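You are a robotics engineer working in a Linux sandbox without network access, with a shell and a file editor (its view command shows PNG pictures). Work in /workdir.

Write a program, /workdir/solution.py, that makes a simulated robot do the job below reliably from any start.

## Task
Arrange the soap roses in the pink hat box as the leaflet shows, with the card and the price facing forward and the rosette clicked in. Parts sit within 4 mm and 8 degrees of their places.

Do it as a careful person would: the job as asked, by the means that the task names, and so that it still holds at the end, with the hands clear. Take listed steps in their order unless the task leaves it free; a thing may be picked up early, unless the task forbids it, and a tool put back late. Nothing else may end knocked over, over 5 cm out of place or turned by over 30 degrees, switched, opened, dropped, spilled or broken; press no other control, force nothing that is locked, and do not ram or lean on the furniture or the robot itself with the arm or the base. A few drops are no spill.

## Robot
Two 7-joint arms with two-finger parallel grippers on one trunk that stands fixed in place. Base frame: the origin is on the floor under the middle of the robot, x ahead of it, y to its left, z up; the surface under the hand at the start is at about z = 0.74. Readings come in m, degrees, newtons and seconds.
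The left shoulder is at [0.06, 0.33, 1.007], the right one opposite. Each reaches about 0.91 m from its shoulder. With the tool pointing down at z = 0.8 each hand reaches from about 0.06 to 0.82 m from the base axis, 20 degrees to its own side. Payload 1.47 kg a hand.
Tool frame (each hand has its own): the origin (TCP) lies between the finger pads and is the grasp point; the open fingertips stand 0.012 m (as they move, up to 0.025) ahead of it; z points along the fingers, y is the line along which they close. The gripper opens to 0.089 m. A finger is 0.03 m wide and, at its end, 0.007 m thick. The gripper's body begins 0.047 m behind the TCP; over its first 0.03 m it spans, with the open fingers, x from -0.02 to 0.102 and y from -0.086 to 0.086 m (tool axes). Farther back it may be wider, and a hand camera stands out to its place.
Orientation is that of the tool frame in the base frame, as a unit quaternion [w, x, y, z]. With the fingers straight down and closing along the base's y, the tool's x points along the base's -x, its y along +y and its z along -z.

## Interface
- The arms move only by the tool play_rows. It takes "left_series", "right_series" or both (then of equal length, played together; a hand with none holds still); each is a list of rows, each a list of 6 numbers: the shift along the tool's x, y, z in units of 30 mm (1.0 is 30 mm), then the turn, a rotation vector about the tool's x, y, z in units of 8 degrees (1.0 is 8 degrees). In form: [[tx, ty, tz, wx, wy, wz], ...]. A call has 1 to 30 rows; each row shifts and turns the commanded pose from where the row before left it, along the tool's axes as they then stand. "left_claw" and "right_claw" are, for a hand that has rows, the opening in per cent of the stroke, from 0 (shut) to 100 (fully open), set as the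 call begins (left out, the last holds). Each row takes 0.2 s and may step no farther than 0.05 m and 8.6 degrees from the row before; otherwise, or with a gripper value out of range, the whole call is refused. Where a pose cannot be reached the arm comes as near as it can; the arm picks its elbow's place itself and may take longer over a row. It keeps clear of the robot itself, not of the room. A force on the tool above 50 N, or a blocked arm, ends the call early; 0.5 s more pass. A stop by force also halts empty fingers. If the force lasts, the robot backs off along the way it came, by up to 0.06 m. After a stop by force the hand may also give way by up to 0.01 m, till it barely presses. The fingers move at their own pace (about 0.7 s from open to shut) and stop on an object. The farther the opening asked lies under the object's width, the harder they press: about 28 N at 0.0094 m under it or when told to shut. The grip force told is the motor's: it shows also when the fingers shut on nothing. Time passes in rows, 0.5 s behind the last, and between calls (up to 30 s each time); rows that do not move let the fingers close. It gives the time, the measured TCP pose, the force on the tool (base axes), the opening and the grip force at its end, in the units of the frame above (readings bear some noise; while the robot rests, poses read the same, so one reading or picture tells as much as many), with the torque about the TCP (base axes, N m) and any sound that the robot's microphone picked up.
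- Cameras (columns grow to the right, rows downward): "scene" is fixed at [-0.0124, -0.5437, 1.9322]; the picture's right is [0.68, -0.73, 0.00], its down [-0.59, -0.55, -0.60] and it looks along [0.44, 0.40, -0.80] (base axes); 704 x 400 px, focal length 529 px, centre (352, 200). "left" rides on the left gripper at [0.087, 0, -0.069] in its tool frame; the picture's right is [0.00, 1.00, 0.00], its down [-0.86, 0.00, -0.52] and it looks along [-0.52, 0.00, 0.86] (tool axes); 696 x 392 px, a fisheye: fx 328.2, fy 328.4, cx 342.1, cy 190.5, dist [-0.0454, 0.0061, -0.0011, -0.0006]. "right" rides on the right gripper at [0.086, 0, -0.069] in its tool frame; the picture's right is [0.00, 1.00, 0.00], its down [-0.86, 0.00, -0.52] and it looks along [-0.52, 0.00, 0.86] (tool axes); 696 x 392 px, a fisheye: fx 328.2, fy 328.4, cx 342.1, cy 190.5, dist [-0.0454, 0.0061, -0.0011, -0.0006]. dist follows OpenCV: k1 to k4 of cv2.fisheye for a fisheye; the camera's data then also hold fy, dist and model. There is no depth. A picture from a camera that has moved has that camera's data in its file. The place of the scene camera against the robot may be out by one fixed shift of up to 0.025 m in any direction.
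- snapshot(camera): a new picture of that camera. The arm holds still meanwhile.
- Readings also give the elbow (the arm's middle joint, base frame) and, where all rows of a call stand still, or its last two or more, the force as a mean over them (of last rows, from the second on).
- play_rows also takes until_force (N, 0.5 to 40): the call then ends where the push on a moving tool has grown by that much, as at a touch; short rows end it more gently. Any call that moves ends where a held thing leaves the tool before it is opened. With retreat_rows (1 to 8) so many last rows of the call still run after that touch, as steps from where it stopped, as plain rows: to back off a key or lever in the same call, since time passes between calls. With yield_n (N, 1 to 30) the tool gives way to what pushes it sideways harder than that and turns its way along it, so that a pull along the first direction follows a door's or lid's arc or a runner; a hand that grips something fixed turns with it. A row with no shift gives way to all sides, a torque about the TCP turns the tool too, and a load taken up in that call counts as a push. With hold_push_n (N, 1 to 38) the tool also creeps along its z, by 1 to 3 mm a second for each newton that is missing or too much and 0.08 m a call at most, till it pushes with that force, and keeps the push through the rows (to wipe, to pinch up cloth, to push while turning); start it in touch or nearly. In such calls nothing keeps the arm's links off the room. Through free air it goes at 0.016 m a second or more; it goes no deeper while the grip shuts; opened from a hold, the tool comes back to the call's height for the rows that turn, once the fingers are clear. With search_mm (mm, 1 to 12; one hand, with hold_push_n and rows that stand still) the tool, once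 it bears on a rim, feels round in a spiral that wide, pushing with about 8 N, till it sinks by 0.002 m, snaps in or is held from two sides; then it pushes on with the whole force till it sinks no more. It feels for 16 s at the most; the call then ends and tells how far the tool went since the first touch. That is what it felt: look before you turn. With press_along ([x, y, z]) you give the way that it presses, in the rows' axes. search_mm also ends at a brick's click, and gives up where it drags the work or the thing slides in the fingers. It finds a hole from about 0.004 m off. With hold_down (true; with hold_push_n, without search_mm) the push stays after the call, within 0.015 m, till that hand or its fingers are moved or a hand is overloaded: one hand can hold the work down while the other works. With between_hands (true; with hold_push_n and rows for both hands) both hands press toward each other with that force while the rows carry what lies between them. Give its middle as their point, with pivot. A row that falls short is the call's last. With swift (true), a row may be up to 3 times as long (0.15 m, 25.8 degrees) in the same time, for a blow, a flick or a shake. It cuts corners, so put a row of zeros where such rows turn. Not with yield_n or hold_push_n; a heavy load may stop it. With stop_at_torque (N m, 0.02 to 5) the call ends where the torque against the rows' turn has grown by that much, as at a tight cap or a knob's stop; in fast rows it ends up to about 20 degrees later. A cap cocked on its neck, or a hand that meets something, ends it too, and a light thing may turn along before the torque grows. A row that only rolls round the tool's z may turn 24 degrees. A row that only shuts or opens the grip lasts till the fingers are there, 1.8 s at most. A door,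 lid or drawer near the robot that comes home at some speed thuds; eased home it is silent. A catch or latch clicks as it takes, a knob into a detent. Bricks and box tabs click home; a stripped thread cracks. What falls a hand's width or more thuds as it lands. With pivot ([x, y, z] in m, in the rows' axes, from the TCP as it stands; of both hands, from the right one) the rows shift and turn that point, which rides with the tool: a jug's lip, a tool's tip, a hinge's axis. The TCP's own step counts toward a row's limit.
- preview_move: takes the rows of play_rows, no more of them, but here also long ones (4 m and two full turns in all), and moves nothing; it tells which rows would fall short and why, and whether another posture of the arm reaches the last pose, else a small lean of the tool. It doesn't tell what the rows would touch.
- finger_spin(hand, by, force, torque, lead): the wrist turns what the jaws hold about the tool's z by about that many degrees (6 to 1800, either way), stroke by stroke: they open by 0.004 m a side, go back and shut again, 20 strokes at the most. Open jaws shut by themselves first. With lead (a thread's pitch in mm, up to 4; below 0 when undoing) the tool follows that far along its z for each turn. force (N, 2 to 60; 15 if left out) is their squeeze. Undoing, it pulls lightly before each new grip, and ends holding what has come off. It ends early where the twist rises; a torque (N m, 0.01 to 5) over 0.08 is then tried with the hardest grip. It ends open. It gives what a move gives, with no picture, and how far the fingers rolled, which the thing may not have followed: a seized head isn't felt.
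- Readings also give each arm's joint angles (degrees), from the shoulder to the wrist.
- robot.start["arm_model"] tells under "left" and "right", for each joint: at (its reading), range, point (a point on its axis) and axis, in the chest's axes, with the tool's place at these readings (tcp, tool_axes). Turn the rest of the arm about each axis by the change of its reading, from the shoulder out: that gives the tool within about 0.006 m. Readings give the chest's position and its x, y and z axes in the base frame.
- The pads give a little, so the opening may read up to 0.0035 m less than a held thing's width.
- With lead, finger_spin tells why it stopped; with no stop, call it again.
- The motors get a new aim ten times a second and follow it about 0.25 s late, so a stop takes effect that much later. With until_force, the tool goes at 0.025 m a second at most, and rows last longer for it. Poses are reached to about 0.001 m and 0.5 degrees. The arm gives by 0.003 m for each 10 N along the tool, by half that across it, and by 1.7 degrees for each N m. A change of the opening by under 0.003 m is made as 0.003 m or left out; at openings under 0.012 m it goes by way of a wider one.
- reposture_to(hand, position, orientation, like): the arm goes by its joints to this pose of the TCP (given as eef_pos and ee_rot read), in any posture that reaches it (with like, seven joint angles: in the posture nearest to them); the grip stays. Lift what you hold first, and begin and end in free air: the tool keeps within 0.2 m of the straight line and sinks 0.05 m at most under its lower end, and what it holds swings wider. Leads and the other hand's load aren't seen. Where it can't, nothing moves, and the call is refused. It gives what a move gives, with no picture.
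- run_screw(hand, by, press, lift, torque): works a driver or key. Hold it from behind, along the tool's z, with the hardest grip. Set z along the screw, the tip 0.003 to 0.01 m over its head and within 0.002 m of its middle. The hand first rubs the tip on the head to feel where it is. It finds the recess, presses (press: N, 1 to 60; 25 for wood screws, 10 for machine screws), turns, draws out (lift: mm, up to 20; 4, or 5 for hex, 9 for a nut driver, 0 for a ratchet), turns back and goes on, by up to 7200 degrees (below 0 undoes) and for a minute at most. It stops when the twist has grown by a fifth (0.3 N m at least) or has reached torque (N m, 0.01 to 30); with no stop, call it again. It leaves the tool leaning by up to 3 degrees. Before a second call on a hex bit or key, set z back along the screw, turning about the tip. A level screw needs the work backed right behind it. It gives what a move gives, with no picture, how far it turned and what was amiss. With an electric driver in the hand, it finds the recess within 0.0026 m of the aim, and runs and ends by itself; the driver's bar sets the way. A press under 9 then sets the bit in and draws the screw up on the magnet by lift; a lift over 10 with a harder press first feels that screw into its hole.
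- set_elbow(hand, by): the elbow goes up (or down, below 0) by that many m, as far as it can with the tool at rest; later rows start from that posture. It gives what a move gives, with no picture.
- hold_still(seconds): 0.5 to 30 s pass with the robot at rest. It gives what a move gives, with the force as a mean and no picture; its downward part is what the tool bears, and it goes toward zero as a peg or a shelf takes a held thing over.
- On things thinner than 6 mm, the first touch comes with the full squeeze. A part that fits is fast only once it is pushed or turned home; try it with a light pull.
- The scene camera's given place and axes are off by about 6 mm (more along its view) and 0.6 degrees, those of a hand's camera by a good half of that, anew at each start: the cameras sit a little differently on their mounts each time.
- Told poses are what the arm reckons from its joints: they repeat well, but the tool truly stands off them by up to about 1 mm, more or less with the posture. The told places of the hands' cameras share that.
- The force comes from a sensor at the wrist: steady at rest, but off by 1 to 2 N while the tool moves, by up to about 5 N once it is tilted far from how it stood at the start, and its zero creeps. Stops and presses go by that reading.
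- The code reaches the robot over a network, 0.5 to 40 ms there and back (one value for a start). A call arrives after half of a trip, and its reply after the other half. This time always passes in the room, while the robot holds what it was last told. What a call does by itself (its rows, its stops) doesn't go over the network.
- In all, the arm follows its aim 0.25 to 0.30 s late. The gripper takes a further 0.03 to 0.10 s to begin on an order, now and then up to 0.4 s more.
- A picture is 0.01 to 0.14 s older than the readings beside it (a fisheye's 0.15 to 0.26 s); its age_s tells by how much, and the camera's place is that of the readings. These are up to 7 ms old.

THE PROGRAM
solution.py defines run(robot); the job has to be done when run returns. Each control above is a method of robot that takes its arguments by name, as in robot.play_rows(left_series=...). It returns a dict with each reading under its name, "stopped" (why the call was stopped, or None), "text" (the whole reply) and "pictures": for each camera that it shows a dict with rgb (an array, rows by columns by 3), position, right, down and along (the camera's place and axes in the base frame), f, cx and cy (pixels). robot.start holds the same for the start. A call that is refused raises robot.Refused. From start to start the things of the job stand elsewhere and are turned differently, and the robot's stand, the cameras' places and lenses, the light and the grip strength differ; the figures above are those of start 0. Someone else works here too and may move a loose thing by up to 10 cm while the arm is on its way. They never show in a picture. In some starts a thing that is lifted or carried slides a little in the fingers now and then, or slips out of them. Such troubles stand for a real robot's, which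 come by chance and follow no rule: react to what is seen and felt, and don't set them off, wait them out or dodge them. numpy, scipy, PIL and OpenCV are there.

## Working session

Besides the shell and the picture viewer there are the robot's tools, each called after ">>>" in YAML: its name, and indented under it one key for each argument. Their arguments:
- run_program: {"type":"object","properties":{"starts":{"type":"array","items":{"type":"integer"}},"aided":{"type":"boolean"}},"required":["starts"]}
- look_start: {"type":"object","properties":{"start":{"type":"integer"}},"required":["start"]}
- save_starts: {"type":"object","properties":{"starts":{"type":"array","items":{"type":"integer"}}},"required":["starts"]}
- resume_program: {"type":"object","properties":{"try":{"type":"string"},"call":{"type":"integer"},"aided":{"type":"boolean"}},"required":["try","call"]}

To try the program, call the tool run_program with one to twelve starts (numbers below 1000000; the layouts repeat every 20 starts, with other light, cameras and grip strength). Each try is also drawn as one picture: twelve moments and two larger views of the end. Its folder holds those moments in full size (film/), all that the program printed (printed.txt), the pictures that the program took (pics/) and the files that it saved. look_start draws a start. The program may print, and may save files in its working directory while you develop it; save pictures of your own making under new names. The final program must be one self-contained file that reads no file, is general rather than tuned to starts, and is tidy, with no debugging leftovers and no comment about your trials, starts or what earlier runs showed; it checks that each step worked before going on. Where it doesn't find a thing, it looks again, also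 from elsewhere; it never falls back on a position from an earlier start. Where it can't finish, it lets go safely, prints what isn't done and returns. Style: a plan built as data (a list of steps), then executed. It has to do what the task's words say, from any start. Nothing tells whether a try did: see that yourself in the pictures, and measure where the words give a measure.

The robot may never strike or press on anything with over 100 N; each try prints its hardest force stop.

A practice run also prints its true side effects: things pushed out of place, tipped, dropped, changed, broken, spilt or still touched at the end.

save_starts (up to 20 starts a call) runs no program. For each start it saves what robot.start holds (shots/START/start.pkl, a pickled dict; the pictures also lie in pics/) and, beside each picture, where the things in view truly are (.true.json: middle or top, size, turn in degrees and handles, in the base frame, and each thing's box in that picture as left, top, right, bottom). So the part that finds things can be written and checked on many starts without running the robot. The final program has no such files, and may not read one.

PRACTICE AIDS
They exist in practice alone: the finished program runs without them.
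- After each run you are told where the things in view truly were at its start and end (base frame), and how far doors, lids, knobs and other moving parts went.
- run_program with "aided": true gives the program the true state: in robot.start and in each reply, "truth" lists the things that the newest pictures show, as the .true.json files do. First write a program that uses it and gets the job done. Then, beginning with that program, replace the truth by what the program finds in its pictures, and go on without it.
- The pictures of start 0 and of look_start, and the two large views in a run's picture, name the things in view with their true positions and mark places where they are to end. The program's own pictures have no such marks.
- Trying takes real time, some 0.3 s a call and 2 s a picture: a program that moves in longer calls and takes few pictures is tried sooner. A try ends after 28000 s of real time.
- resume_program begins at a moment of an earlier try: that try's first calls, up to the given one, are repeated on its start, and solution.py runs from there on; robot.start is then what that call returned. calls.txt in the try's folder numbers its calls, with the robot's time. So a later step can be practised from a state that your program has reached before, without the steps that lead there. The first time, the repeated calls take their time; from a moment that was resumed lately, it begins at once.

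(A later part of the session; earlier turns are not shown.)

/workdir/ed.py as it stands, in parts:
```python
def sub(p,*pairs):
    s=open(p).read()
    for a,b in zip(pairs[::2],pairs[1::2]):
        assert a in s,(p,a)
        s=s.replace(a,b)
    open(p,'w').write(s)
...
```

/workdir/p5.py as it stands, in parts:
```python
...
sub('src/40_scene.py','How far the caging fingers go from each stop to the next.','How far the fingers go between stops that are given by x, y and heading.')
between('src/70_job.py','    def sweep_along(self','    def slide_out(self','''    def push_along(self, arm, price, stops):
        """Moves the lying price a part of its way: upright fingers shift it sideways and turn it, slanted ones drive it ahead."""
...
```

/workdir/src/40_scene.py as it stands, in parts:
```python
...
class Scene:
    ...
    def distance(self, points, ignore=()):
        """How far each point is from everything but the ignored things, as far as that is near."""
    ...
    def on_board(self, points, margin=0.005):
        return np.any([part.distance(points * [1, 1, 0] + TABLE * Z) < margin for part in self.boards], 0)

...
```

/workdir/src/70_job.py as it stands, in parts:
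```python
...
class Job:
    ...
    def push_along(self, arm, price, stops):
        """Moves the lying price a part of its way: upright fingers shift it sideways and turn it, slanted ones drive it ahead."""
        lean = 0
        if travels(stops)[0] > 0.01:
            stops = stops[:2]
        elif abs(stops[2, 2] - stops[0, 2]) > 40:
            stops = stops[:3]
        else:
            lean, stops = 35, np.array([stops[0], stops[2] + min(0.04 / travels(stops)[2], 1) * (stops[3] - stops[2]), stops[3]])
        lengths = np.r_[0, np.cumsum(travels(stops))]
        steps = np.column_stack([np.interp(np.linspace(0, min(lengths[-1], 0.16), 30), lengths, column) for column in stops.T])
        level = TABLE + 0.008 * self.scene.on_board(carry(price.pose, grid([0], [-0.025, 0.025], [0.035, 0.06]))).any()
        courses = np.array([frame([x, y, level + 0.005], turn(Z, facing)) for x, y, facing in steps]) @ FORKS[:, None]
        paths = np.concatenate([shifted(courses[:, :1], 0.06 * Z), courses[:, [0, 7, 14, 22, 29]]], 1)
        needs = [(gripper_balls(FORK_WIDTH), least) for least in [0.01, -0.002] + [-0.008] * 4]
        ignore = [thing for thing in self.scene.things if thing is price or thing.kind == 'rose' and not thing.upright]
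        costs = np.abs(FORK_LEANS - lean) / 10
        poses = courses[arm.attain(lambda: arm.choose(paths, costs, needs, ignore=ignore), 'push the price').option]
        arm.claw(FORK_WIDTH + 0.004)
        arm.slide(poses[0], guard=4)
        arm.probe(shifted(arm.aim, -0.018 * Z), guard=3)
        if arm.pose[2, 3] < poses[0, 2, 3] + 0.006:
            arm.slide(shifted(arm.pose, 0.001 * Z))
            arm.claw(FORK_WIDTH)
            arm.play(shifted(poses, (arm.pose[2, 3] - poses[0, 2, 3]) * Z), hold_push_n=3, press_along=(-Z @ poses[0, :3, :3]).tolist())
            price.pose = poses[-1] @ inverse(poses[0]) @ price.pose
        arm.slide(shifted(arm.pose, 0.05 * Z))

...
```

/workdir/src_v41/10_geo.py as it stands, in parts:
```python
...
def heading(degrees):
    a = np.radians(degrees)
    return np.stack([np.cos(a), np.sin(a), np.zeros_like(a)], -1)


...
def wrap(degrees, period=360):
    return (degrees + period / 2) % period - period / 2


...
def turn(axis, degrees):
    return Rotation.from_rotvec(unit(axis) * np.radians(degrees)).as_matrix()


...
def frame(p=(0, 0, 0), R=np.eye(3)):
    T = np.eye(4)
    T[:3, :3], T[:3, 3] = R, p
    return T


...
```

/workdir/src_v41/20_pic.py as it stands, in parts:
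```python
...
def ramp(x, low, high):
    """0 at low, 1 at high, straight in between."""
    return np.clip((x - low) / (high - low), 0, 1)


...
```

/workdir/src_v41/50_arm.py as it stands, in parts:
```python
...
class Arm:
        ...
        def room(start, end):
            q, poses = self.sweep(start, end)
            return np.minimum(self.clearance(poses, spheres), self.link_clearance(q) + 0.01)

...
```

```bash
cd /workdir; cat src/40_scene.py src/60_grips.py src/90_plan.py src/15_const.py; cat t43.py
```

```text
# ---------------------------------------------------------------- the bench

CELL, FAR = 0.006, 0.08


def travels(stops):
    """How far the fingers go between stops that are given by x, y and heading."""
    return norm(np.diff(stops, axis=-2) * [1, 1, 0.0008]) + 1e-6


class Scene:
    """The known things, and the heights of all the rest on the bench."""

    def __init__(self):
        self.things, self.boards, self.wall, self.edge = [], [], 0.585, 0.0
        self.floor = table_grid(TABLE, CELL)
        self.heights = np.zeros(self.floor.shape[:2])
        self.set_heights(np.clip(1.8 * (self.floor[..., 0] - 0.76), 0.13, 0.3))

    def forget(self, thing):
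        self.things = [other for other in self.things if other is not thing or other.kind == 'box']

    def set_heights(self, heights):
        free = np.arange(68) * CELL >= (heights * (self.floor[..., 0] > 0.25))[..., None]
        self.field = ((ndimage.distance_transform_edt(free) - 0.5) * CELL).astype(np.float32)

    def learn_heights(self, pictures):
        """Finds the left wall and the front edge and carves away what shows bare table; tall things lean back like the leaflet."""
        ahead = np.arange(0.165, 0.26, 0.0005)
        light = vote(pictures, 'lit', grid(ahead, np.arange(-0.43, -0.15, 0.01), [TABLE])).reshape(len(ahead), -1).mean(1)
        self.edge = ahead[ndimage.gaussian_filter1d(light, 4, order=1).argmax()]
        across = np.arange(0.5, 0.7, 0.002)
        wood = vote(pictures, 'warm', grid(np.arange(0.3, 0.7, 0.02), across, [TABLE])).reshape(-1, len(across)).mean(0)
        self.wall = across[np.cumsum(wood - 0.5).argmax()]
        solid = emptiness(pictures, self.floor + 0.008 * Z) < 0.7
        for part in [part for thing in self.things for part in thing.solids]:
            solid &= part.distance(self.floor + (part.pose[2, 3] - TABLE) * Z) > 0.014
        solid &= (self.floor[..., 0] > 0.25) & (self.floor[..., 1] < self.wall - 0.03)
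        solid = ndimage.binary_opening(solid, np.ones((3, 3)))
        labels, count = ndimage.label(solid)
        heights = np.zeros(solid.shape)
        for z in np.arange(0.016, 0.2, 0.008):
            heights[solid] = z
            solid[solid] = emptiness(pictures, self.floor[solid] + z * Z) < 0.7
        heights = ndimage.grey_closing(np.minimum(heights, 0.11), 5)
        for label in np.unique(labels[solid]):
            if (solid & (labels == label)).sum() > 30:
                behind = np.cumsum(np.maximum.accumulate(labels == label, 0), 0) * CELL
                heights = np.maximum(heights, np.minimum(1.8 * behind, 0.3))
                if behind.any(0).sum() * CELL > 0.3:
                    slope = 1.8 * (behind.max(1, keepdims=True) + CELL)
                    heights = np.where(behind > 0, np.minimum(heights, slope), heights)
        self.heights = heights
        self.set_heights(heights)

    def height(self, point):
        """How high the last pictures showed something other than the known things at this point."""
        return ndimage.map_coordinates(self.heights, (point - self.floor[0, 0])[:2, None] / CELL, order=0, mode='nearest')[0]

    def distance(self, points, ignore=()):
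        """How far each point is from everything but the ignored things, as far as that is near."""
        cells = (points - self.floor[0, 0]).T / CELL
        gaps = np.min([ndimage.map_coordinates(self.field, cells, order=1, mode='nearest'),
                       np.maximum(points[:, 2] - TABLE, self.edge - points[:, 0]), self.wall - points[:, 1]], 0)
        for part in self.boards + [part for thing in self.things if thing not in ignore for part in thing.solids]:
            near = np.flatnonzero(cdist(points, part.pose[None, :3, 3])[:, 0] < norm(np.array(part.half)) + FAR)
            gaps[near] = np.minimum(gaps[near], part.distance(points[near]))
        return gaps

    def on_board(self, points, margin=0.005):
        return np.any([part.distance(points * [1, 1, 0] + TABLE * Z) < margin for part in self.boards], 0)

    def way_to_edge(self, price):
        """The stops (x, y, heading) of the lying price till it stands out over the front edge: clear of its neighbours, then top first."""
        start, facing, ways = carry(price.pose, PRICE_MIDDLE) * [1, 1, 0], azimuth(price.pose[:3, 2]), []
        for aside, ahead, y, slant, stretch in grid(np.linspace(-0.1, 0.1, 9), [0, 0.04, 0.08], [-0.49, -0.51], [0, 12], [0, 0.08, 0.14, 0.2]):
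            bend, end = start + aside * heading(facing + 90) - ahead * heading(facing), np.array([self.edge + 0.009, y, 0])
            halt = end + stretch * heading(slant)
            first = facing + wrap(azimuth(bend - halt) - facing)
            last = first + wrap(slant - first) * (stretch > 0)
            ways.append(np.c_[np.array([start, bend, bend, halt, halt, end])[:, :2], [facing, facing, first, first, last, last]])
        ways = np.array(ways)
        x, y, headings = np.linspace(ways[:, :-1], ways[:, 1:], 12).T
        middles = np.stack([x, y, 0 * x + TABLE + 0.024], -1)
        points = np.array([middles + ahead * heading(headings) + aside * heading(headings + 90) for ahead, aside in FORK_OUTLINE])
        room = self.distance(points.reshape(-1, 3), [price]).reshape(points.shape[:-1]).min(0)
        tolls = 1 + 200 * ramp(room, 0.014, -0.006) ** 3 + 100 * (self.on_board(middles, 0.02) > self.on_board(start, 0.025))
        tolls[[0, 1, 3]] *= 3
        costs = (tolls.mean(-1).T * travels(ways)).sum(1) + 0.05 * np.maximum(np.abs(wrap(ways[:, -1, 2])) - 15, 0)
        return ways[costs.argmin()]
# ---------------------------------------------------------------- grips and places

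@dataclass
class Grip:
    """A way to hold a thing. The holds are tool poses in its frame; a roll turns them about its z axis.

    Where the pads turn the thing as they shut, sits gives the holds that it ends in.
    Room is what the fingers need round them; below 0 they go down till they touch the bench.
    """
    holds: np.ndarray
    costs: np.ndarray
    rolls: np.ndarray
    part: str
    opened: float
    shut: float
    feels: tuple
    loose: float
    sits: np.ndarray = None
    room: float = 0.0005


def grip(part, way, points, depths, flips, leans, rolls, twists=None, **openings):
    """The fingers come this way and reach so deep beyond one of the points; later choices cost more."""
    sits, holds, costs = [], [], []
    for (i, point), (j, depth), (k, flip), lean in itertools.product(enumerate(points), enumerate(depths), enumerate(flips), leans):
        for twist in twists or [0]:
            sits.append(frame(point, way @ turn(Z, flip) @ turn(Y, lean)) @ frame((depth - reach(openings['shut'])) * Z))
            holds.append(sits[-1] @ frame(R=turn(Z, twist)))
            costs.append(0.4 * (i + j) + 0.1 * min(k, 1) + (lean / 22) ** 2 + abs(twist) / 7)
    return Grip(np.array(holds), np.array(costs), rolls, part, sits=twists and np.array(sits), **openings)


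BY_KEY = grip('key', axes(-Z, Y), [[0.0017, 0, 0.0025]], [0], [0, 180], [0, -15, 15], spins(5),
              opened=0.05, shut=0.0, feels=(0.028, 0.038), loose=0.05)
# The rosette's post as it stands in the socket, between the corners of the fingers, which pass between its disc and the box.
BY_POST = grip('post', turn(Y, -15), [[-0.0095, 0, -0.002]], [0], [0, 180], [0], spins(1),
               opened=0.02, shut=0.0, feels=(0.004, 0.013), loose=0.02)

# The grips by which things are put in.
LAST_GRIPS = {
    'riser': grip('tube', axes(-Z, X), [0.008 * Z], [0], [0], [0, -15, 15], spins(24),
                  opened=0.036, shut=0.009, feels=(0.0096, 0.019), loose=0.036),
    'rose': grip('head', np.eye(3), [-0.023 * Z], [0], [0], [0, -10, 10, -20, 20, -30, 30, -40, 40], spins(24),
                 opened=0.056, shut=0.033, feels=(0.036, 0.046), loose=0.048),
    'rosette': grip('rim', np.eye(3), [[0.025, 0, -0.0055]], [0.009], [180, 0], [0, -10, 10], spins(1),
                    opened=0.058, shut=0.024, feels=(0.025, 0.05), loose=0.058),
    'price': grip('plate', axes(Z, Y), [0.001 * Z], [0, -0.004, -0.007], [0, 180], [0, -15, 15, -30, 30, -42, 42], spins(1),
                  opened=0.016, shut=0.0, feels=(0.0006, 0.005), loose=0.012),
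    'card': grip('faces', axes(Z, Y), [-0.002 * Z], [0, -0.005, -0.009], [0, 180], [0, -15, 15, -30, 30], spins(1),
                 opened=0.016, shut=0.0, feels=(0.0006, 0.005), loose=0.012),
}

# The grips by which lying things are picked up for the other hand; the twisted ones serve where room is short.
FIRST_GRIPS = {
    'rose': [grip('stem', axes(-X, Z), [0.021 * Z, 0.028 * Z], [0.009, 0.006, 0.0035], [0, 180], [0, -15, 15, -30, 30], spins(24), [0],
                  opened=0.016, shut=0.0, feels=(0.002, 0.009), loose=0.024),
             grip('stem', axes(-X, Z), [0.026 * Z], [0.006, 0.0035], [0, 180], [0, -15, 15], spins(24), [-20, 20, -40, 40],
                  opened=0.04, shut=0.0, feels=(0.002, 0.009), loose=0.024)],
    'rosette': [grip('post', axes(X, Z), [0.003 * Z], [0.011, 0.007], [0, 180], [0, -15, 15, -30, 30], spins(30)[[0, 1, -1]], [0],
                     opened=0.026, shut=0.0, feels=(0.004, 0.013), loose=0.022),
                grip('post', axes(X, Z), [0.003 * Z], [0.008], [0, 180], [0, -15, 15], spins(18)[[0, 1, -1]], [-20, 20, -40, 40],
                     opened=0.046, shut=0.0, feels=(0.004, 0.013), loose=0.022)],
    'card': [grip('stick', axes(-X, Z), [0.045 * Z, 0.06 * Z, 0.075 * Z], [0.006, 0.003], [0, 180], [0, -15, 15], spins(24),
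                  opened=0.016, shut=0.0, feels=(0.0006, 0.005), loose=0.024, room=-0.003)],
}

# The grips by which a thing that lies badly is moved to a free spot.
ASIDE_GRIPS = {
    'rose': [grip('cheeks', axes(-X, Z), [-0.023 * Z], [0.005], [0, 180], [0, -15, 15, -30, 30], spins(24),
                  opened=0.052, shut=0.033, feels=(0.035, 0.046), loose=0.052),
             grip('tip', axes(-Z, X), [0.03 * Z], [0.006], [0], [0, -20, 20, -40, 40], spins(24),
                  opened=0.02, shut=0.0, feels=(0.002, 0.009), loose=0.02)],
    'rosette': [grip('edge', axes(X, Z), [[0.023, 0, -0.0055]], [0.004, 0.001], range(0, 360, 15), [0, -20, 20], spins(1),
                     opened=0.06, shut=0.024, feels=(0.025, 0.05), loose=0.06)],
}

# A price that lies flat is pushed by its shoulders. The fingertips slide on the bench on both sides of its tab without squeezing it.
# The tool's poses and the outline of price and fingers are given about its middle, with x toward the tab.
PRICE_MIDDLE, FORK_WIDTH, FORK_LEANS = 0.019 * Z, 0.034, np.repeat([0, 18, 30, 42, 50], 2)
FORKS = np.array([frame((0.016 if lean else 0.042) * X, axes(-Z, X) @ turn(Y, -lean)) @ frame([-0.015, 0, -reach(FORK_WIDTH)]) @ flip
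                  for lean, flip in zip(FORK_LEANS, itertools.cycle(spins(2)))])
FORK_OUTLINE = np.r_[grid([-0.033, -0.01], [-0.021, 0, 0.021]), grid([0.015, 0.042], [-0.03, 0.03])]


@dataclass
class Seating:
    """Heights over its seat at which a thing hovers, meets its opening, is surely in and is let go.

    It fits in so many turns. With rest, it is moved so far the way it leans, to lie against its hole's rim.
    Its opening is felt for within the given distance and with the given force.
    """
    hover: float
    meets: float
    inside: float
    drop: float
    turns: int = 1
    rest: float = 0.0
    search: float = 0.0026
    force: float = 6.0


@dataclass(eq=False)
class Place:
    """Where a thing belongs, in the frame of the box or of the riser."""
    kind: str
    base: str
    pose: np.ndarray
    seating: Seating
    colour: str = ''

    def takes(self, thing):
        return (thing.kind, thing.colour) == (self.kind, self.colour)


def standing(point):
    return frame(point, axes(-Z, X))


def leaning(hole, depth, slope):
    """A rose in this hole. It leans outward a little, which leaves room for its neighbours."""
    up = unit(Z + slope * unit(hole))
    return frame(hole - depth * Z + 0.041 * up, axes(-up, X))


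ON_KEY = Place('riser', 'box', frame(RISER_HEIGHT * Z), Seating(0.06, 0.010, 0.013, 0.006, 5))
IN_SOCKET = Place('rosette', 'box', standing(SOCKET + 0.006 * Z), Seating(0.07, 0.017, 0.007, 0.002))
IN_POCKET = Place('price', 'box', standing(POCKET + 0.035 * Z), Seating(0.07, 0.023, 0.010, -0.002, search=0.0016, force=4.0))
IN_FOAM = [Place('rose', 'box', leaning(hole, 0.024, 0.06), Seating(0.10, 0.024, 0.017, 0.010, 24), ('pink', 'cream')[k % 2])
           for k, hole in enumerate(OUTER_HOLES)]
IN_RISER = [Place('rose', 'riser', leaning(hole, 0.018, 0.08), Seating(0.10, 0.018, 0.010, -0.005, 24, 0.002), 'red')
            for hole in INNER_HOLES]
IN_TUBE = Place('card', 'riser', standing(0.097 * Z), Seating(0.10, 0.030, 0.015, -0.003))
# ---------------------------------------------------------------- the plan

TRIES, MOST_MISHAPS = 6, 30


@dataclass(eq=False)
class Step:
    """Stages are taken in their order; within a stage a step that fails is put off behind the others."""
    stage: int
    name: str
    action: object
    place: Place = None
    needs: Place = None


def far_first(places):
    return sorted(enumerate(places, 1), key=lambda numbered: numbered[1].pose[0, 3])


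PLAN = [
    Step(0, 'look over the bench', Job.survey),
    Step(1, 'turn the box to the front', Job.face_box),
    Step(2, 'riser on the key', Job.put, ON_KEY),
    Step(3, 'rosette in its socket', Job.put, IN_SOCKET),
    Step(4, 'rosette clicked in', Job.click_in, needs=IN_SOCKET),
    Step(5, 'price in its pocket', Job.put, IN_POCKET),
    *[Step(6, f'{place.colour} rose in outer hole {k}', Job.put, place) for k, place in far_first(IN_FOAM)],
    *[Step(7, f'red rose in inner hole {k}', Job.put, place, ON_KEY) for k, place in far_first(IN_RISER)],
    Step(8, 'card in the tube', Job.put, IN_TUBE, ON_KEY),
    Step(9, 'hands clear', Job.finish),
]


def run(robot):
    job = Job(robot, [step.place for step in PLAN if step.place])
    finished, failures, shaken = set(), Counter(), False

    def is_done(step):
        return job.filling(step.place) if step.place else step in finished

    def is_due(step):
        if step.action == Job.survey or step.action == Job.finish:
            return failures[step] < TRIES
        ready = job.filling(step.needs) if step.needs else job.box
        return ready and failures[step] < TRIES and failures.total() < MOST_MISHAPS

    def urgency(step):
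        in_hand = job.holder and step.place and step.place.takes(job.holder.load)
        return step.stage, not in_hand, failures[step]

    while due := [step for step in PLAN if not is_done(step) and is_due(step)]:
        step = min(due, key=urgency)
        try:
            if shaken and step.action not in (Job.survey, Job.finish):
                job.recover(step.place)
            step.action(job, *[step.place] if step.place else [])
            finished.add(step)
            shaken = False
        except Exception as mishap:
            print(f'{step.name}: {mishap}')
            failures[step] += 1
            shaken = True
    for step in PLAN:
        if not is_done(step):
            print('not done:', step.name)
# ---------------------------------------------------------------- the things' measures (m)

TABLE, RACKS = 0.74, 0.034

# The box's frame: origin in the middle of the foam's top, x to the box's front, z up.
FOAM = TABLE + 0.070
BOX_RADIUS, RIM = 0.0985, 0.012
OUTER_HOLES = ring(0.0775, 10)
KEY_TOP = 0.010
SOCKET = np.array([0.1048, -0.0397, 0.006])
POCKET = np.array([0.1000, 0.0467, 0.006])
POCKET_TOP = POCKET + grid([-0.003, 0.003], [-0.01, 0, 0.01, 0.016], [0])

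# The riser's frame: origin in the middle of its top, x to one of its holes.
RISER_RADIUS, RISER_HEIGHT, TUBE = 0.0515, 0.028, 0.030
INNER_HOLES = ring(0.037, 5)

STROKE = 0.089
CAMERA = frame([0.0865, 0, -0.069], axes([-0.517, 0, 0.856], Y))


def reach(width):
    """How far the fingertips stand ahead of the TCP at this opening."""
    return np.sqrt(0.055 ** 2 - (width / 2 - 0.009) ** 2) - 0.030


def finger_blocks(width):
    """Both fingers as blocks in the tool frame, each given by its ranges in x, y and z."""
    pad, tip = width / 2, reach(width)
    one = [[(-0.016, 0.016), (pad, pad + 0.007), (tip - 0.012, tip)],
           [(-0.016, 0.016), (pad, pad + 0.013), (tip - 0.043, tip - 0.012)],
           [(-0.011, 0.011), (pad, pad + 0.027), (tip - 0.058, tip - 0.040)],
           [(-0.009, 0.009), (0.01, max(pad + 0.045, 0.07)), (-0.062, tip - 0.055)]]
    return one + [[x, (-y[1], -y[0]), z] for x, y, z in one]
import sys; LAY=int(sys.argv[1]); sys.argv=['x']
from fake import *
robot,job,P=setup(LAY)
for a in job.arms: robot.put(a.name,a.rest,a.kinematics.solve(a.rest)[0][0]); a.read(robot.reply()); a.aim=a.pose
print(job.scene.edge); arm=job.arms[1]; job.thing("riser").pose=job.seat_of(ON_KEY); all_=[t for t in job.scene.things if t.kind!="rosette"]
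for over in ():
  for y in (-.48,-.495,-.51,-.53):
    row=[]
    for az in (0,15,22,30,38,45,55):
        z=heading(az); t=Thing('price',frame(np.array([job.scene.edge+over,y,TABLE+.001])-.019*z,axes(z,Z)))
        job.scene.things=[job.box,t]; G=job.last_grip(arm,IN_POCKET)
        m=job.plan_take(arm,t,G); row.append('  -  ' if m is None else '%5.1f'%m.cost)
    print(over,y,*row)
pr=next(t for t in all_ if t.kind=='price'); print('price at',pr.at)
np.set_printoptions(precision=3,suppress=True); _c=arm.choose
def ch(p,c,n,near=None,ignore=()):
    m=_c(p,c,n,near,ignore)
    if len(p)==10 and p.shape[1]==6: print("     lean",m and FORK_LEANS[m.option],m and round(m.cost,1),m and (m.poses[1]@[0,0,1,0]).round(2))
    return m
arm.choose=ch
for d,az in (([-.072,.04],0),([.07,.05],180),([-.05,-.05],30),([-.15,.1],70)):
    t=Thing('price',frame(np.r_[pr.at[:2]+d,TABLE+.009],axes(heading(az),Z))); job.scene.things=[x for x in all_ if x is not pr]+[t]
    for k in range(9):
        if job.plan_take(arm,t,LAST_GRIPS['price']): print('  done',t.at); break
        t0=time.time(); w=job.scene.way_to_edge(t); print(k,w[[0,1,2,3,5]].round(3).tolist(),'%.1fs'%(time.time()-t0))
        try: job.push_along(arm,t,w)
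        except Mishap as e: print(e); break
        if not job.scene.on_board(t.at): t.pose[2,3]=TABLE+.001
cd=next(t for t in all_ if t.kind=='card')
for d,az in (([-.08,.05],0),([.03,.06],180),([-.03,-.08],10),([-.15,.1],70)):
    t=Thing('card',frame(np.r_[cd.at[:2]+d,TABLE+.0015],axes(heading(az),Z))); t.pose[2,3]+=.008*job.scene.on_board(t.at); job.scene.things=[x for x in all_ if x is not cd]+[t]
    job.thing('riser').pose=job.seat_of(ON_KEY)
    p=job.plan_transfer(IN_TUBE,[t]); print('card',t.at,p and (p.arm.name,p.grip.part,p.cost))
    if p:
        p.arm.travel(p.move); p.arm.slide(p.move.poses[2]); robot.felt=.003; p.arm.claw(0.); p.arm.hold(t,p.grip); p.arm.slide(p.move.poses[3])
        o=job.plan_offer(p.arm,job.last_grip(p.arm.other,IN_TUBE)); print('  offer',o and o.cost); p.arm.load=None; robot.felt=0; p.arm.claw(.03); p.arm.park()
```

```bash
cd /workdir; cat src/50_arm.py
```

```text
# ---------------------------------------------------------------- the arms

class Mishap(Exception):
    """Something went wrong that looking again and another try may mend."""


class NoWay(Mishap):
    """An arm cannot get to a pose."""


def gripper_balls(width):
    pad, tip = width / 2, reach(width)
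    finger = np.r_[balls(0.0035, [-0.0125, -0.004, 0.004, 0.0125], [pad + 0.0035], [tip - 0.0035, tip - 0.011]),
                   balls(0.0065, [-0.0095, 0, 0.0095], [pad + 0.0065], tip - np.array([0.018, 0.028, 0.038])),
                   balls(0.012, [0], [pad + 0.014], [tip - 0.05]), balls(0.012, [0], [pad + 0.04], [tip - 0.07])]
    return np.r_[finger, finger * [1, -1, 1, 1], balls(0.028, [0], [-0.028, 0, 0.028], [-0.075]),
                 balls(0.022, [0.055, 0.092], [0], [-0.08]), balls(0.025, [-0.038], [0], [-0.1]),
                 balls(0.043, [0], [0], [-0.12, -0.16, -0.2, -0.24])]


@cache
def vantages():
    """Directions to look along, and for each the tool's pose with the camera at the origin."""
    ways = np.concatenate([unit(ring(np.sin(a), n, -np.cos(a))) for a, n in zip(np.radians([0, 17, 33, 48, 63, 80]), [1, 6, 12, 12, 12, 12])])
    aimed = frame(R=turn(X, -10)) @ inverse(CAMERA)
    return np.repeat(ways, 12, 0), np.concatenate([frame(R=axes(way, Y + 0.1 * X)) @ spins(12) @ aimed for way in ways])


def slants(count):
    """Turns of the tool with its fingers along each of so many of the steepest of those directions."""
    return np.concatenate([frame(R=axes(way, Y + 0.1 * X)) @ spins(12) for way in vantages()[0][:12 * count:12]])


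@dataclass
class Move:
    """A way for the tool: its poses, the joint angles at the first, how awkward it is and which option it was."""
    poses: np.ndarray
    q: np.ndarray
    cost: float
    option: int


class Arm:
    def __init__(self, robot, name, scene):
        self.robot, self.name, self.scene = robot, name, scene
        self.side = 1 if name == 'left' else -1
        self.kinematics = Kinematics(robot.start['arm_model'][name], np.array(robot.start['chest position']))
        self.camera = Camera()
        self.other = self.load = self.held_at = self.grip = None
        self.heard, self.touched, self.barred, self.trail = '', False, [], []
        self.read(robot.start)
        self.aim, self.asked = self.pose, STROKE
        self.rest = frame([0.3, 0.44 * self.side, 1.08], axes(-Z, X))
        # The robot's own parts that may be in the way: its platform, the camera's pole and the other arm's column.
        self.trunk = [block((-0.5, 0.16), (-0.46, 0.46), (0, TABLE)), Solid(frame([-0.09, 0, 1.3]), (0.12, 0.7)),
                      Solid(frame([0.06, -0.33 * self.side, 0.9]), (0.17, 0.2))]

    @property
    def pads(self):
        return self.pose @ frame((reach(self.width) - 0.008) * Z)

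    def read(self, reply):
        w, *v = reply[self.name + '_ee_rot']
        self.pose = frame(reply[self.name + '_eef_pos'] + self.camera.shift, Rotation.from_quat([*v, w]).as_matrix())
        self.q = np.radians(reply[self.name + '_joint angles'])
        self.width, self.force = reply[self.name + '_grip_width'], np.array(reply[self.name + '_wrist_force'])
        self.heard += str(reply.get('heard') or '')
        if self.load:
            self.load.pose = self.pose @ self.held_at

    def correct(self, shift):
        """From now on this much is added to the arm's told positions."""
        self.aim = self.pose = shifted(self.pose, shift - self.camera.shift)
        self.camera.shift = shift

    def note(self, reply):
        """Takes in the reply to a call; gives why the call was stopped, if it was."""
        stopped = reply.get('stopped') or ''
        for arm in (self.other, self):
            arm.read(reply)
        for arm in (self, self.other):
            if arm.load and ('left the tool' in stopped or arm.width < arm.grip.feels[0]):
                self.aim = self.pose
                raise Mishap(f'the {arm.lose().name} slipped out of the fingers')
        return stopped

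    @contextmanager
    def as_if(self, move):
        """Lets plans be made as if the arm stood where the move begins."""
        def stand(pose, q):
            self.pose, self.q, self.load.pose = pose, q, pose @ self.held_at

        real = self.pose, self.q
        stand(move.poses[0], move.q)
        yield
        stand(*real)

    def hold(self, thing, grip):
        self.load, self.grip, self.held_at, thing.held = thing, grip, inverse(self.pose) @ thing.pose, grip.part

    def lose(self):
        thing, self.load = self.load, None
        thing.held = ''
        self.scene.forget(thing)
        return thing

    # ---- clearance

    def balls(self):
        """Spheres that fill the gripper and its load, in the tool frame."""
        load = [part.balls(self.held_at) for part in SOLIDS[self.load.kind]] if self.load else []
        return np.concatenate([gripper_balls(self.width), *load])

    def links(self, q):
        """Points in the elbow's housing and along the forearm."""
        _, directions, joints = self.kinematics.forward(q)
        share = np.linspace(0, 1, 7)[:, None]
        elbow = joints[:, None, 3] + directions[:, None, 3] * [[-0.055], [0.055]]
        return np.concatenate([joints[:, None, 2], elbow, joints[:, None, 3] * (1 - share) + joints[:, None, 4] * share, joints[:, None, 6]], 1)

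    def distance(self, points, ignore=()):
        """How far the points are from the bench's things, the trunk and the other arm."""
        flat, other = points.reshape(-1, 3), self.other
        spheres = np.r_[carry_balls(other.pose, gripper_balls(other.width)), np.c_[other.links(other.q[None])[0], [0.055] * 11]]
        gaps = self.scene.distance(flat, (*ignore, self.load))
        near = np.flatnonzero(flat[:, 0] < 0.3)
        gaps[near] = np.min([gaps[near]] + [part.distance(flat[near]) for part in self.trunk], 0)
        near = np.flatnonzero(cdist(flat, spheres[::8, :3]).min(1) < (0 if other in ignore else 0.25))
        gaps[near] = np.minimum(gaps[near], (cdist(flat[near], spheres[:, :3]) - spheres[:, 3]).min(1, initial=1))
        return gaps.reshape(points.shape[:-1])

    def clearance(self, poses, spheres, ignore=()):
        """The room round the spheres at each pose; the gripper's bulk also stays above the wooden racks."""
        points = carry(poses, spheres[:, :3])
        over_racks = np.where((spheres[:, 2] < -0.03) & (points[..., 0] > 0.22), points[..., 2] - TABLE - RACKS, np.inf)
        return (np.minimum(self.distance(points, ignore), over_racks) - spheres[:, 3]).min(1)

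    def link_clearance(self, q, ignore=()):
        return self.distance(self.links(q), ignore).min(1) - 0.05

    # ---- planning

    def choose(self, paths, costs, needs, near=None, ignore=()):
        """The least awkward of the paths that the arm can follow; needs gives each pose's spheres and least clearance."""
        near = self.q if near is None else near
        for pose in self.barred:
            costs = costs + 5 * ((norm(paths[:, 0, :3, 3] - pose[:3, 3]) < 0.04) & (apart(paths[:, 0], pose) < 25))
        order = np.argsort(costs)[:min(700, np.isfinite(costs).sum())]
        if not len(order):
            return None
        room = np.min([self.clearance(paths[order, k], spheres, ignore) - least for k, (spheres, least) in enumerate(needs)], 0)
        costs = costs.copy()
        costs[order] += 1.5 * ramp(room, 0.008, 0)
        order = sorted(order[room > 0], key=costs.__getitem__)
        best = None
        for batch in (order[k:k + 60] for k in range(0, len(order), 60)):
            if best and best.cost < costs[batch[0]] + 0.6:
                break
            first, reached = self.kinematics.solve(paths[batch, 0])
            batch, first = np.array(batch)[reached], first[reached]
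            if not len(batch):
                continue
            q, strain = first, 0
            for poses in paths[batch].swapaxes(0, 1):
                q, reached = self.kinematics.follow(poses, q, steps=8)
                ends = ramp(np.minimum(q - self.kinematics.low, self.kinematics.high - q), 0.3, 0).sum(1)
                strain = np.maximum(strain, np.where(reached & (self.link_clearance(q, ignore) > 0.005), ends, np.inf))
            total = costs[batch] + strain + 0.15 * np.abs(first - near).max(1) + 0.3 * np.abs(first[:, 2])
            k = total.argmin()
            if total[k] < (best.cost if best else np.inf):
                best = Move(paths[batch[k]], first[k], total[k], batch[k])
        return best

    def sweep(self, start, end):
        """The joint angles and the tool's poses on the straight way between two postures."""
        q = np.linspace(start, end, 3 + int(np.abs(end - start).max() / 0.06))
        return q, self.kinematics.forward(q)[0]

    def route(self, goal):
        """The shortest list of postures that leads to the goal through free air."""
        spheres = self.balls()

        def room(start, end):
            q, poses = self.sweep(start, end)
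            return np.minimum(self.clearance(poses, spheres), self.link_clearance(q) + 0.01)

        def above(q):
            pose = self.kinematics.forward(q[None])[0][0]
            back = unit((self.kinematics.shoulder - pose[:3, 3]) * [1, 1, 0])
            away = unit((pose[:3, 3] - self.other.pose[:3, 3]) * [1, 1, 0])
            lifts = [0.06 * Z, 0.14 * Z, 0.08 * Z + 0.06 * back, 0.16 * Z + 0.12 * back, -0.1 * pose[:3, 2],
                     0.1 * self.side * Y, 0.08 * away + 0.02 * Z]
            raised, reached = self.kinematics.follow(np.array([shifted(pose, lift) for lift in lifts]), np.tile(q, (len(lifts), 1)))
            return [[]] + [[q] for q in raised[reached]]

        least = min(0.018, room(self.q, self.q)[0] - 0.001, room(goal, goal)[0] - 0.001)
        if room(self.q, goal).min() > least:
            return [goal]
        between = self.kinematics.solve([shifted(self.rest, [0.05, -self.side * y, 0.04]) for y in (0, 0.2)])[0]
        between[:, 6] = (self.q[6] + goal[6]) / 2
        ways = [[self.q, *a, *b, *c, goal] for a, b, c in itertools.product(above(self.q), [[], *between[:, None]], above(goal))]
        ways += [[self.q, *self.trail[:k + 1], goal] for k in range(len(self.trail))]
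        clear = {}
        for way in sorted(ways[1:], key=lambda way: (norm(np.diff(way, axis=0)) + 0.2).sum()):
            for leg in zip(way, way[1:]):
                key = np.r_[leg].tobytes()
                if key not in clear:
                    clear[key] = room(*leg).min() > least
                if not clear[key]:
                    break
            else:
                return way[1:]
        return None

    # ---- moving

    def play(self, poses, guard=None, **options):
        """Takes the tool through the poses, a row each and till a touch if guarded; gives why it was stopped, if it was."""
        for part in np.array_split(poses, -(-len(poses) // 30)):
            steps = inverse(np.r_[[self.aim], part[:-1]]) @ part
            rows = np.c_[steps[:, :3, 3] / 0.03, np.degrees(Rotation.from_matrix(steps[:, :3, :3]).as_rotvec()) / 8]
            options |= {'until_force': guard} if guard else {}
            stopped = self.note(self.robot.play_rows(**{self.name + '_series': rows.tolist()}, **options))
            # Rows start from the commanded pose. The measured one stands for it, unless the tool may be pressing on something.
            self.aim = part[-1] if guard and not stopped else self.pose
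            if stopped:
                break
        self.touched = bool(stopped)
        return stopped

    def reposture(self, pose, q):
        x, y, z, w = Rotation.from_matrix(pose[:3, :3]).as_quat().tolist()
        stopped = self.note(self.robot.reposture_to(hand=self.name, position=(pose[:3, 3] - self.camera.shift).tolist(),
                                                    orientation=[w, x, y, z], like=np.degrees(q).tolist()))
        self.aim = self.pose
        return stopped

    def swing(self, goal, pose=None):
        """Goes straight by the joints, in short pieces and by rows where that is refused; tells whether it kept to that way."""
        self.trail = [self.q, *self.trail[:5]]
        q, poses = self.sweep(self.q, goal)
        rows = np.max([norm(np.diff(poses[:, :3, 3], axis=0)) / 0.04, apart(poses[1:], poses[:-1]) / 7,
                       np.abs(np.diff(q, axis=0)).max(1) / 0.12], 0)
        rows = np.r_[0, np.cumsum(rows + 1e-6)]
        shares = np.interp(np.linspace(0, rows[-1], 2 + int(rows[-1]))[1:], rows, np.linspace(0, 1, len(q)))
        q = self.q + shares[:, None] * (goal - self.q)
        poses = self.kinematics.forward(q)[0]
        poses[-1] = poses[-1] if pose is None else pose
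        for piece in np.array_split(np.arange(len(q)), -(-len(q) // 11)):
            try:
                stopped = self.reposture(poses[piece[-1]], q[piece[-1]])
            except self.robot.Refused:
                stopped = self.play(poses[piece])
            if stopped:
                raise Mishap(f'the {self.name} arm was stopped on its way: {stopped}')
            if np.abs(self.q - q[piece[-1]]).max() > 0.7 or norm(self.pose[:3, 3] - poses[piece[-1], :3, 3]) > 0.006:
                return False
        return apart(self.pose, poses[-1]) < 3

    def travel(self, move):
        """Takes the tool through free air to where the move begins."""
        pose = move.poses[0]
        if norm(pose[:3, 3] - self.aim[:3, 3]) < 0.025 and apart(pose, self.aim) < 15 and np.abs(move.q - self.q).max() < 1:
            self.slide(pose)
            return
        self.barred.append(pose)
        for _ in range(2):
            if not (way := self.route(move.q)):
                break
            if all(self.swing(q, pose if q is way[-1] else None) for q in way):
                self.barred.pop()
                return
        raise NoWay(f'the {self.name} arm found no free way')

    def attain(self, plan, purpose):
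        """Goes to where the planned move begins; plans anew if there is no way to there."""
        for _ in range(6):
            if move := plan():
                with suppress(NoWay):
                    self.travel(move)
                    return move
        raise Mishap(f'the {self.name} hand has no room to {purpose}')

    def go(self, pose):
        q, reached = self.kinematics.solve(pose)
        if not reached[0]:
            raise Mishap(f'the {self.name} arm cannot reach a pose')
        self.travel(Move(pose[None], q[0], 0, 0))

    def park(self):
        if norm(self.pose[:3, 3] - self.rest[:3, 3]) > 0.01:
            self.go(self.rest)

    def slide(self, target, guard=None, pace=0.025):
        """Moves the tool straight, so far a row and till a touch if guarded; gives how far short of the target it ends."""
        step = inverse(self.aim) @ target
        step = np.r_[step[:3, 3], Rotation.from_matrix(step[:3, :3]).as_rotvec()]
        count = min(1 + int(max(norm(step[:3]) / pace, np.degrees(norm(step[3:])) / 7)), 30)
        self.play(self.aim @ nudges(np.linspace(0, 1, count + 1)[1:, None] * step), guard)
        return norm(self.pose[:3, 3] - target[:3, 3])

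    def probe(self, target, guard=5.0):
        """Slides so slowly that a touch does not shift the load in the fingers."""
        return self.slide(target, guard, pace=0.001)

    def claw(self, width):
        if width != self.asked:
            self.asked = width
            self.note(self.robot.play_rows(**{self.name + '_series': [[0] * 6], self.name + '_claw': 100 * width / STROKE}))

    def let_go(self):
        thing, self.load = self.load, None
        if thing is not self.other.load:
            thing.held = ''
        if self.width > self.asked + 0.012:
            # A squeezed thing would jump if it were set free at once.
            self.claw(self.width - 0.004)
        self.claw(self.grip.loose)

    def look(self):
        self.note(self.robot.hold_still(seconds=0.5))
        return Picture(self.robot.snapshot(camera=self.name)['pictures'][self.name], self.camera, self.width)

    def view(self, target, wishes, like=None, ignore=(), distance=0.17, unlike=None):
        """A picture of the target, taken as nearly along one of the wished directions as may be, and unlike a given picture."""
        pose, q = (like.poses[0], like.q) if like else (self.pose, self.q)
        ways, tools = vantages()
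        ranges = np.repeat([distance, distance + 0.05], len(ways))
        ways = np.r_[ways, ways]
        tools = shifted(np.r_[tools, tools], target - ranges[:, None] * ways)
        hidden = self.distance(target - np.arange(0.035, 0.15, 0.012)[:, None] * ways[:, None], ignore).min(1)
        costs = (angle(ways[:, None], np.array(wishes)).min(1) / 22) ** 2 + apart(tools, pose) / 100 \
            + 10 * (ranges - distance) + 3 * ramp(hidden, 0.012, 0) + np.maximum(-tools[:, 0, 2], 0)
        if unlike:
            costs += 10 * ramp(angle(ways, target - unlike.eye), 42, 25)
        if norm(self.other.pose[:3, 3] - target) < 0.15:
            wrists = tools[:, 1, 3] - 0.2 * tools[:, 1, 2]
            costs += 4 * ramp(self.side * (wrists - target[1]), 0.1, -0.02)
        self.attain(lambda: self.choose(tools[:, None], costs, [(self.balls(), 0.015)], q), 'look')
        return self.look()
```

```bash
cd /workdir; time python t43.py 24 2>&1 | cut -c1-220; cat dev/e_sheets.py
```

```text
0.18650000000000003
price at [ 0.56   -0.2775  0.805 ]
0 [[0.507, -0.238, 0.0], [0.467, -0.188, 0.0], [0.467, -0.188, 55.941], [0.274, -0.473, 55.941], [0.196, -0.49, 12.0]] 0.5s
     lean 0 1.9 [ 0.  0. -1.  0.]
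1 [[0.467, -0.188, 0.0], [0.467, -0.188, 0.0], [0.467, -0.188, 55.941], [0.274, -0.473, 55.941], [0.196, -0.49, 12.0]] 0.5s
     lean 0 0.7 [ 0.  0. -1.  0.]
2 [[0.467, -0.188, 55.941], [0.467, -0.188, 55.941], [0.467, -0.188, 55.941], [0.274, -0.473, 55.941], [0.196, -0.49, 12.0]] 0.5s
     lean 30 1.2 [-0.28 -0.41 -0.87  0.  ]
3 [[0.377, -0.32, 55.941], [0.377, -0.32, 55.941], [0.377, -0.32, 55.941], [0.274, -0.473, 55.941], [0.196, -0.49, 12.0]] 0.4s
     lean 50 3.6 [-0.43 -0.63 -0.64  0.  ]
4 [[0.288, -0.453, 55.941], [0.288, -0.453, 55.941], [0.288, -0.453, 55.941], [0.274, -0.473, 55.941], [0.196, -0.49, 12.0]] 0.4s
     lean None None None
     lean None None None
     lean None None None
     lean None None None
     lean None None None
     lean None None None
the right hand has no room to push the price
0 [[0.611, -0.228, 180.0], [0.611, -0.228, 180.0], [0.611, -0.228, 50.616], [0.396, -0.49, 50.616], [0.196, -0.49, 0.0]] 0.5s
     lean 0 3.2 [ 0.  0. -1.  0.]
1 [[0.611, -0.228, 50.616], [0.611, -0.228, 50.616], [0.611, -0.228, 50.616], [0.396, -0.49, 50.616], [0.196, -0.49, 0.0]] 0.5s
     lean None None None
     lean None None None
     lean None None None
     lean None None None
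     lean None None None
     lean None None None
the right hand has no room to push the price
0 [[0.526, -0.318, 30.0], [0.526, -0.318, 30.0], [0.526, -0.318, 36.372], [0.332, -0.461, 36.372], [0.196, -0.49, 12.0]] 0.5s
     lean 18 2.9 [-0.27 -0.15 -0.95  0.  ]
1 [[0.398, -0.413, 36.372], [0.398, -0.413, 36.372], [0.398, -0.413, 26.049], [0.274, -0.473, 26.049], [0.196, -0.49, 12.0]] 0.5s
     lean 42 2.1 [-0.54 -0.4  -0.74  0.  ]
2 [[0.274, -0.473, 26.049], [0.274, -0.473, 26.049], [0.274, -0.473, 12.0], [0.196, -0.49, 12.0], [0.196, -0.49, 12.0]] 0.4s
     lean 50 3.3 [-0.69 -0.34 -0.64  0.  ]
  done [ 0.177 -0.494  0.741]
0 [[0.416, -0.16, 70.0], [0.416, -0.16, 70.0], [0.416, -0.16, 66.842], [0.274, -0.493, 66.842], [0.196, -0.51, 12.0]] 0.5s
     lean 42 1.7 [-0.23 -0.63 -0.74  0.  ]
1 [[0.354, -0.307, 66.842], [0.354, -0.307, 66.842], [0.354, -0.307, 64.403], [0.274, -0.473, 64.403], [0.196, -0.49, 12.0]] 0.5s
     lean None None None
     lean None None None
     lean None None None
     lean None None None
     lean None None None
     lean None None None
the right hand has no room to push the price
card [ 0.545 -0.233  0.749] ('right', 'stick', np.float64(3.420525751644859))
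  offer 0.5572103254098358
card [ 0.655 -0.223  0.749] ('right', 'stick', np.float64(3.315229719182123))
  offer 0.7235799352547133
card [ 0.595 -0.363  0.741] ('right', 'stick', np.float64(3.2259128002313786))
  offer 0.6170770633588664
card [ 0.475 -0.183  0.749] None
PLAN=[p for p in PLAN if p.stage not in (3,4,6,7)]
_n=Counter()
def _rule(job,t,part,rng):
    _n[t.kind]+=1
    if t.kind in SHEETS and _n[t.kind]==1: return unit((job.box.at-t.at)*[1,1,0]+rng.normal(0,.1,3)*[1,1,0])*rng.uniform(.01,.06)+rng.uniform(0,.04)*Z
_fumbles(_rule)
TRIES=3
real	0m37.848s
user	0m38.255s
sys	0m0.276s
```

```bash
cd /workdir; cat > /tmp/e1.py <<'EOF'
from ed import *
sub('src/70_job.py',
"""        steps = np.column_stack([np.interp(np.linspace(0, min(lengths[-1], 0.16), 30), lengths, column) for column in stops.T])
""",
"""        legs = [[np.interp(np.linspace(0, min(lengths[-1], most), 30), lengths, column) for column in stops.T] for most in (0.16, 0.08, 0.04)]
""",
"""        courses = np.array([frame([x, y, level + 0.005], turn(Z, facing)) for x, y, facing in steps]) @ FORKS[:, None]
""",
"""        courses = np.concatenate([[frame([x, y, level + 0.005], turn(Z, facing)) for x, y, facing in zip(*leg)] @ FORKS[:, None] for leg in legs])
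""",
"""        costs = np.abs(FORK_LEANS - lean) / 10
""",
"""        costs = np.add.outer([0, 4, 8], np.abs(FORK_LEANS - lean) / 10).ravel()
""")
sub('src/40_scene.py',
"""        tolls = 1 + 200 * ramp(room, 0.014, -0.006) ** 3 + 100 * (self.on_board(middles, 0.02) > self.on_board(start, 0.025))
""",
"""        bulk = self.distance((middles + 0.04 * heading(headings) + 0.08 * Z).reshape(-1, 3)).reshape(room.shape)
        tolls = 1 + 200 * ramp(room, 0.014, -0.006) ** 3 + 30 * ramp(bulk, 0.07, 0.03) ** 2 + 20 * (x < 0.34) * (np.abs(wrap(headings)) > 35)
        tolls += 100 * (self.on_board(middles, 0.02) > self.on_board(start, 0.025))
""")
EOF
python /tmp/e1.py 2>&1 || (cp /tmp/e1.py e1_.py; python e1_.py; rm e1_.py); sed -i 's/if len(p)==10 and p.shape\[1\]==6: print("     lean",m and FORK_LEANS\[m.option\]/if len(p)==30 and p.shape[1]==6: print("     lean",m and (m.option\/\/10,int(FORK_LEANS[m.option%10]))/' t43.py; python mk.py; time python t43.py 24 2>&1 | cut -c1-220 | uniq
```

```text
2414 lines
0.18650000000000003
price at [ 0.56   -0.2775  0.805 ]
0 [[0.507, -0.238, 0.0], [0.467, -0.188, 0.0], [0.467, -0.188, 73.786], [0.391, -0.448, 73.786], [0.196, -0.49, 12.0]] 0.6s
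     lean (np.int64(0), 0) 1.9 [ 0.  0. -1.  0.]
1 [[0.467, -0.188, 0.0], [0.467, -0.188, 0.0], [0.467, -0.188, 73.786], [0.391, -0.448, 73.786], [0.196, -0.49, 12.0]] 0.5s
     lean (np.int64(0), 0) 0.7 [ 0.  0. -1.  0.]
2 [[0.467, -0.188, 73.786], [0.467, -0.188, 73.786], [0.467, -0.188, 73.786], [0.391, -0.448, 73.786], [0.196, -0.49, 12.0]] 0.5s
     lean (np.int64(0), 30) 0.9 [-0.14 -0.48 -0.87  0.  ]
3 [[0.422, -0.341, 73.786], [0.422, -0.341, 73.786], [0.422, -0.341, 73.786], [0.391, -0.448, 73.786], [0.196, -0.49, 12.0]] 0.5s
     lean (np.int64(0), 42) 1.8 [-0.19 -0.64 -0.74  0.  ]
4 [[0.391, -0.448, 73.786], [0.391, -0.448, 73.786], [0.391, -0.448, 12.0], [0.196, -0.49, 12.0], [0.196, -0.49, 12.0]] 0.5s
     lean (np.int64(0), 30) 3.9 [-0.14 -0.48 -0.87  0.  ]
5 [[0.391, -0.448, 12.0], [0.391, -0.448, 12.0], [0.391, -0.448, 12.0], [0.196, -0.49, 12.0], [0.196, -0.49, 12.0]] 0.5s
     lean (np.int64(1), 30) 5.8 [-0.49 -0.1  -0.87  0.  ]
6 [[0.313, -0.465, 12.0], [0.313, -0.465, 12.0], [0.313, -0.465, 12.0], [0.196, -0.49, 12.0], [0.196, -0.49, 12.0]] 0.5s
     lean (np.int64(0), 50) 3.4 [-0.75 -0.16 -0.64  0.  ]
  done [ 0.177 -0.494  0.741]
0 [[0.611, -0.228, 180.0], [0.611, -0.228, 180.0], [0.611, -0.228, 50.616], [0.396, -0.49, 50.616], [0.196, -0.49, 0.0]] 0.6s
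     lean (np.int64(0), 0) 3.2 [ 0.  0. -1.  0.]
1 [[0.611, -0.228, 50.616], [0.611, -0.228, 50.616], [0.611, -0.228, 50.616], [0.396, -0.49, 50.616], [0.196, -0.49, 0.0]] 0.6s
     lean None None None
the right hand has no room to push the price
0 [[0.526, -0.318, 30.0], [0.526, -0.318, 30.0], [0.526, -0.318, 34.759], [0.274, -0.493, 34.759], [0.196, -0.51, 12.0]] 0.5s
     lean (np.int64(0), 18) 2.9 [-0.27 -0.15 -0.95  0.  ]
1 [[0.395, -0.409, 34.759], [0.395, -0.409, 34.759], [0.395, -0.409, 27.889], [0.274, -0.473, 27.889], [0.196, -0.49, 12.0]] 0.5s
     lean (np.int64(0), 42) 2.1 [-0.55 -0.38 -0.74  0.  ]
2 [[0.274, -0.473, 27.889], [0.274, -0.473, 27.889], [0.274, -0.473, 12.0], [0.196, -0.49, 12.0], [0.196, -0.49, 12.0]] 0.5s
     lean (np.int64(0), 50) 3.3 [-0.68 -0.36 -0.64  0.  ]
  done [ 0.177 -0.494  0.741]
0 [[0.416, -0.16, 70.0], [0.44, -0.168, 70.0], [0.44, -0.168, 80.109], [0.391, -0.448, 80.109], [0.196, -0.49, 12.0]] 0.6s
     lean (np.int64(0), 0) 1.1 [ 0.  0. -1.  0.]
1 [[0.44, -0.168, 70.0], [0.426, -0.206, 70.0], [0.426, -0.206, 81.75], [0.391, -0.448, 81.75], [0.196, -0.49, 12.0]] 0.5s
     lean (np.int64(0), 0) 0.8 [ 0.  0. -1.  0.]
2 [[0.426, -0.206, 70.0], [0.426, -0.206, 70.0], [0.426, -0.206, 81.75], [0.391, -0.448, 81.75], [0.196, -0.49, 12.0]] 0.5s
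     lean (np.int64(0), 42) 1.3 [-0.23 -0.63 -0.74  0.  ]
3 [[0.404, -0.363, 81.75], [0.404, -0.363, 81.75], [0.404, -0.363, 81.75], [0.391, -0.448, 81.75], [0.196, -0.49, 12.0]] 0.5s
     lean (np.int64(0), 42) 1.5 [-0.1  -0.66 -0.74  0.  ]
4 [[0.391, -0.448, 81.75], [0.391, -0.448, 81.75], [0.391, -0.448, 12.0], [0.196, -0.49, 12.0], [0.196, -0.49, 12.0]] 0.5s
     lean (np.int64(0), 30) 4.1 [-0.07 -0.49 -0.87  0.  ]
5 [[0.391, -0.448, 12.0], [0.391, -0.448, 12.0], [0.391, -0.448, 12.0], [0.196, -0.49, 12.0], [0.196, -0.49, 12.0]] 0.5s
     lean (np.int64(1), 30) 5.8 [-0.49 -0.1  -0.87  0.  ]
6 [[0.313, -0.465, 12.0], [0.313, -0.465, 12.0], [0.313, -0.465, 12.0], [0.196, -0.49, 12.0], [0.196, -0.49, 12.0]] 0.5s
     lean (np.int64(0), 50) 3.4 [-0.75 -0.16 -0.64  0.  ]
  done [ 0.177 -0.494  0.741]
card [ 0.545 -0.233  0.749] ('right', 'stick', np.float64(3.4394068295680986))
  offer 0.5572103254098358
card [ 0.655 -0.223  0.749] ('right', 'stick', np.float64(3.315229719182123))
  offer 0.7235799352547133
card [ 0.595 -0.363  0.741] ('right', 'stick', np.float64(3.2259128002313786))
  offer 0.6170770633588664
card [ 0.475 -0.183  0.749] None
real	0m44.616s
user	0m45.118s
sys	0m0.322s
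```

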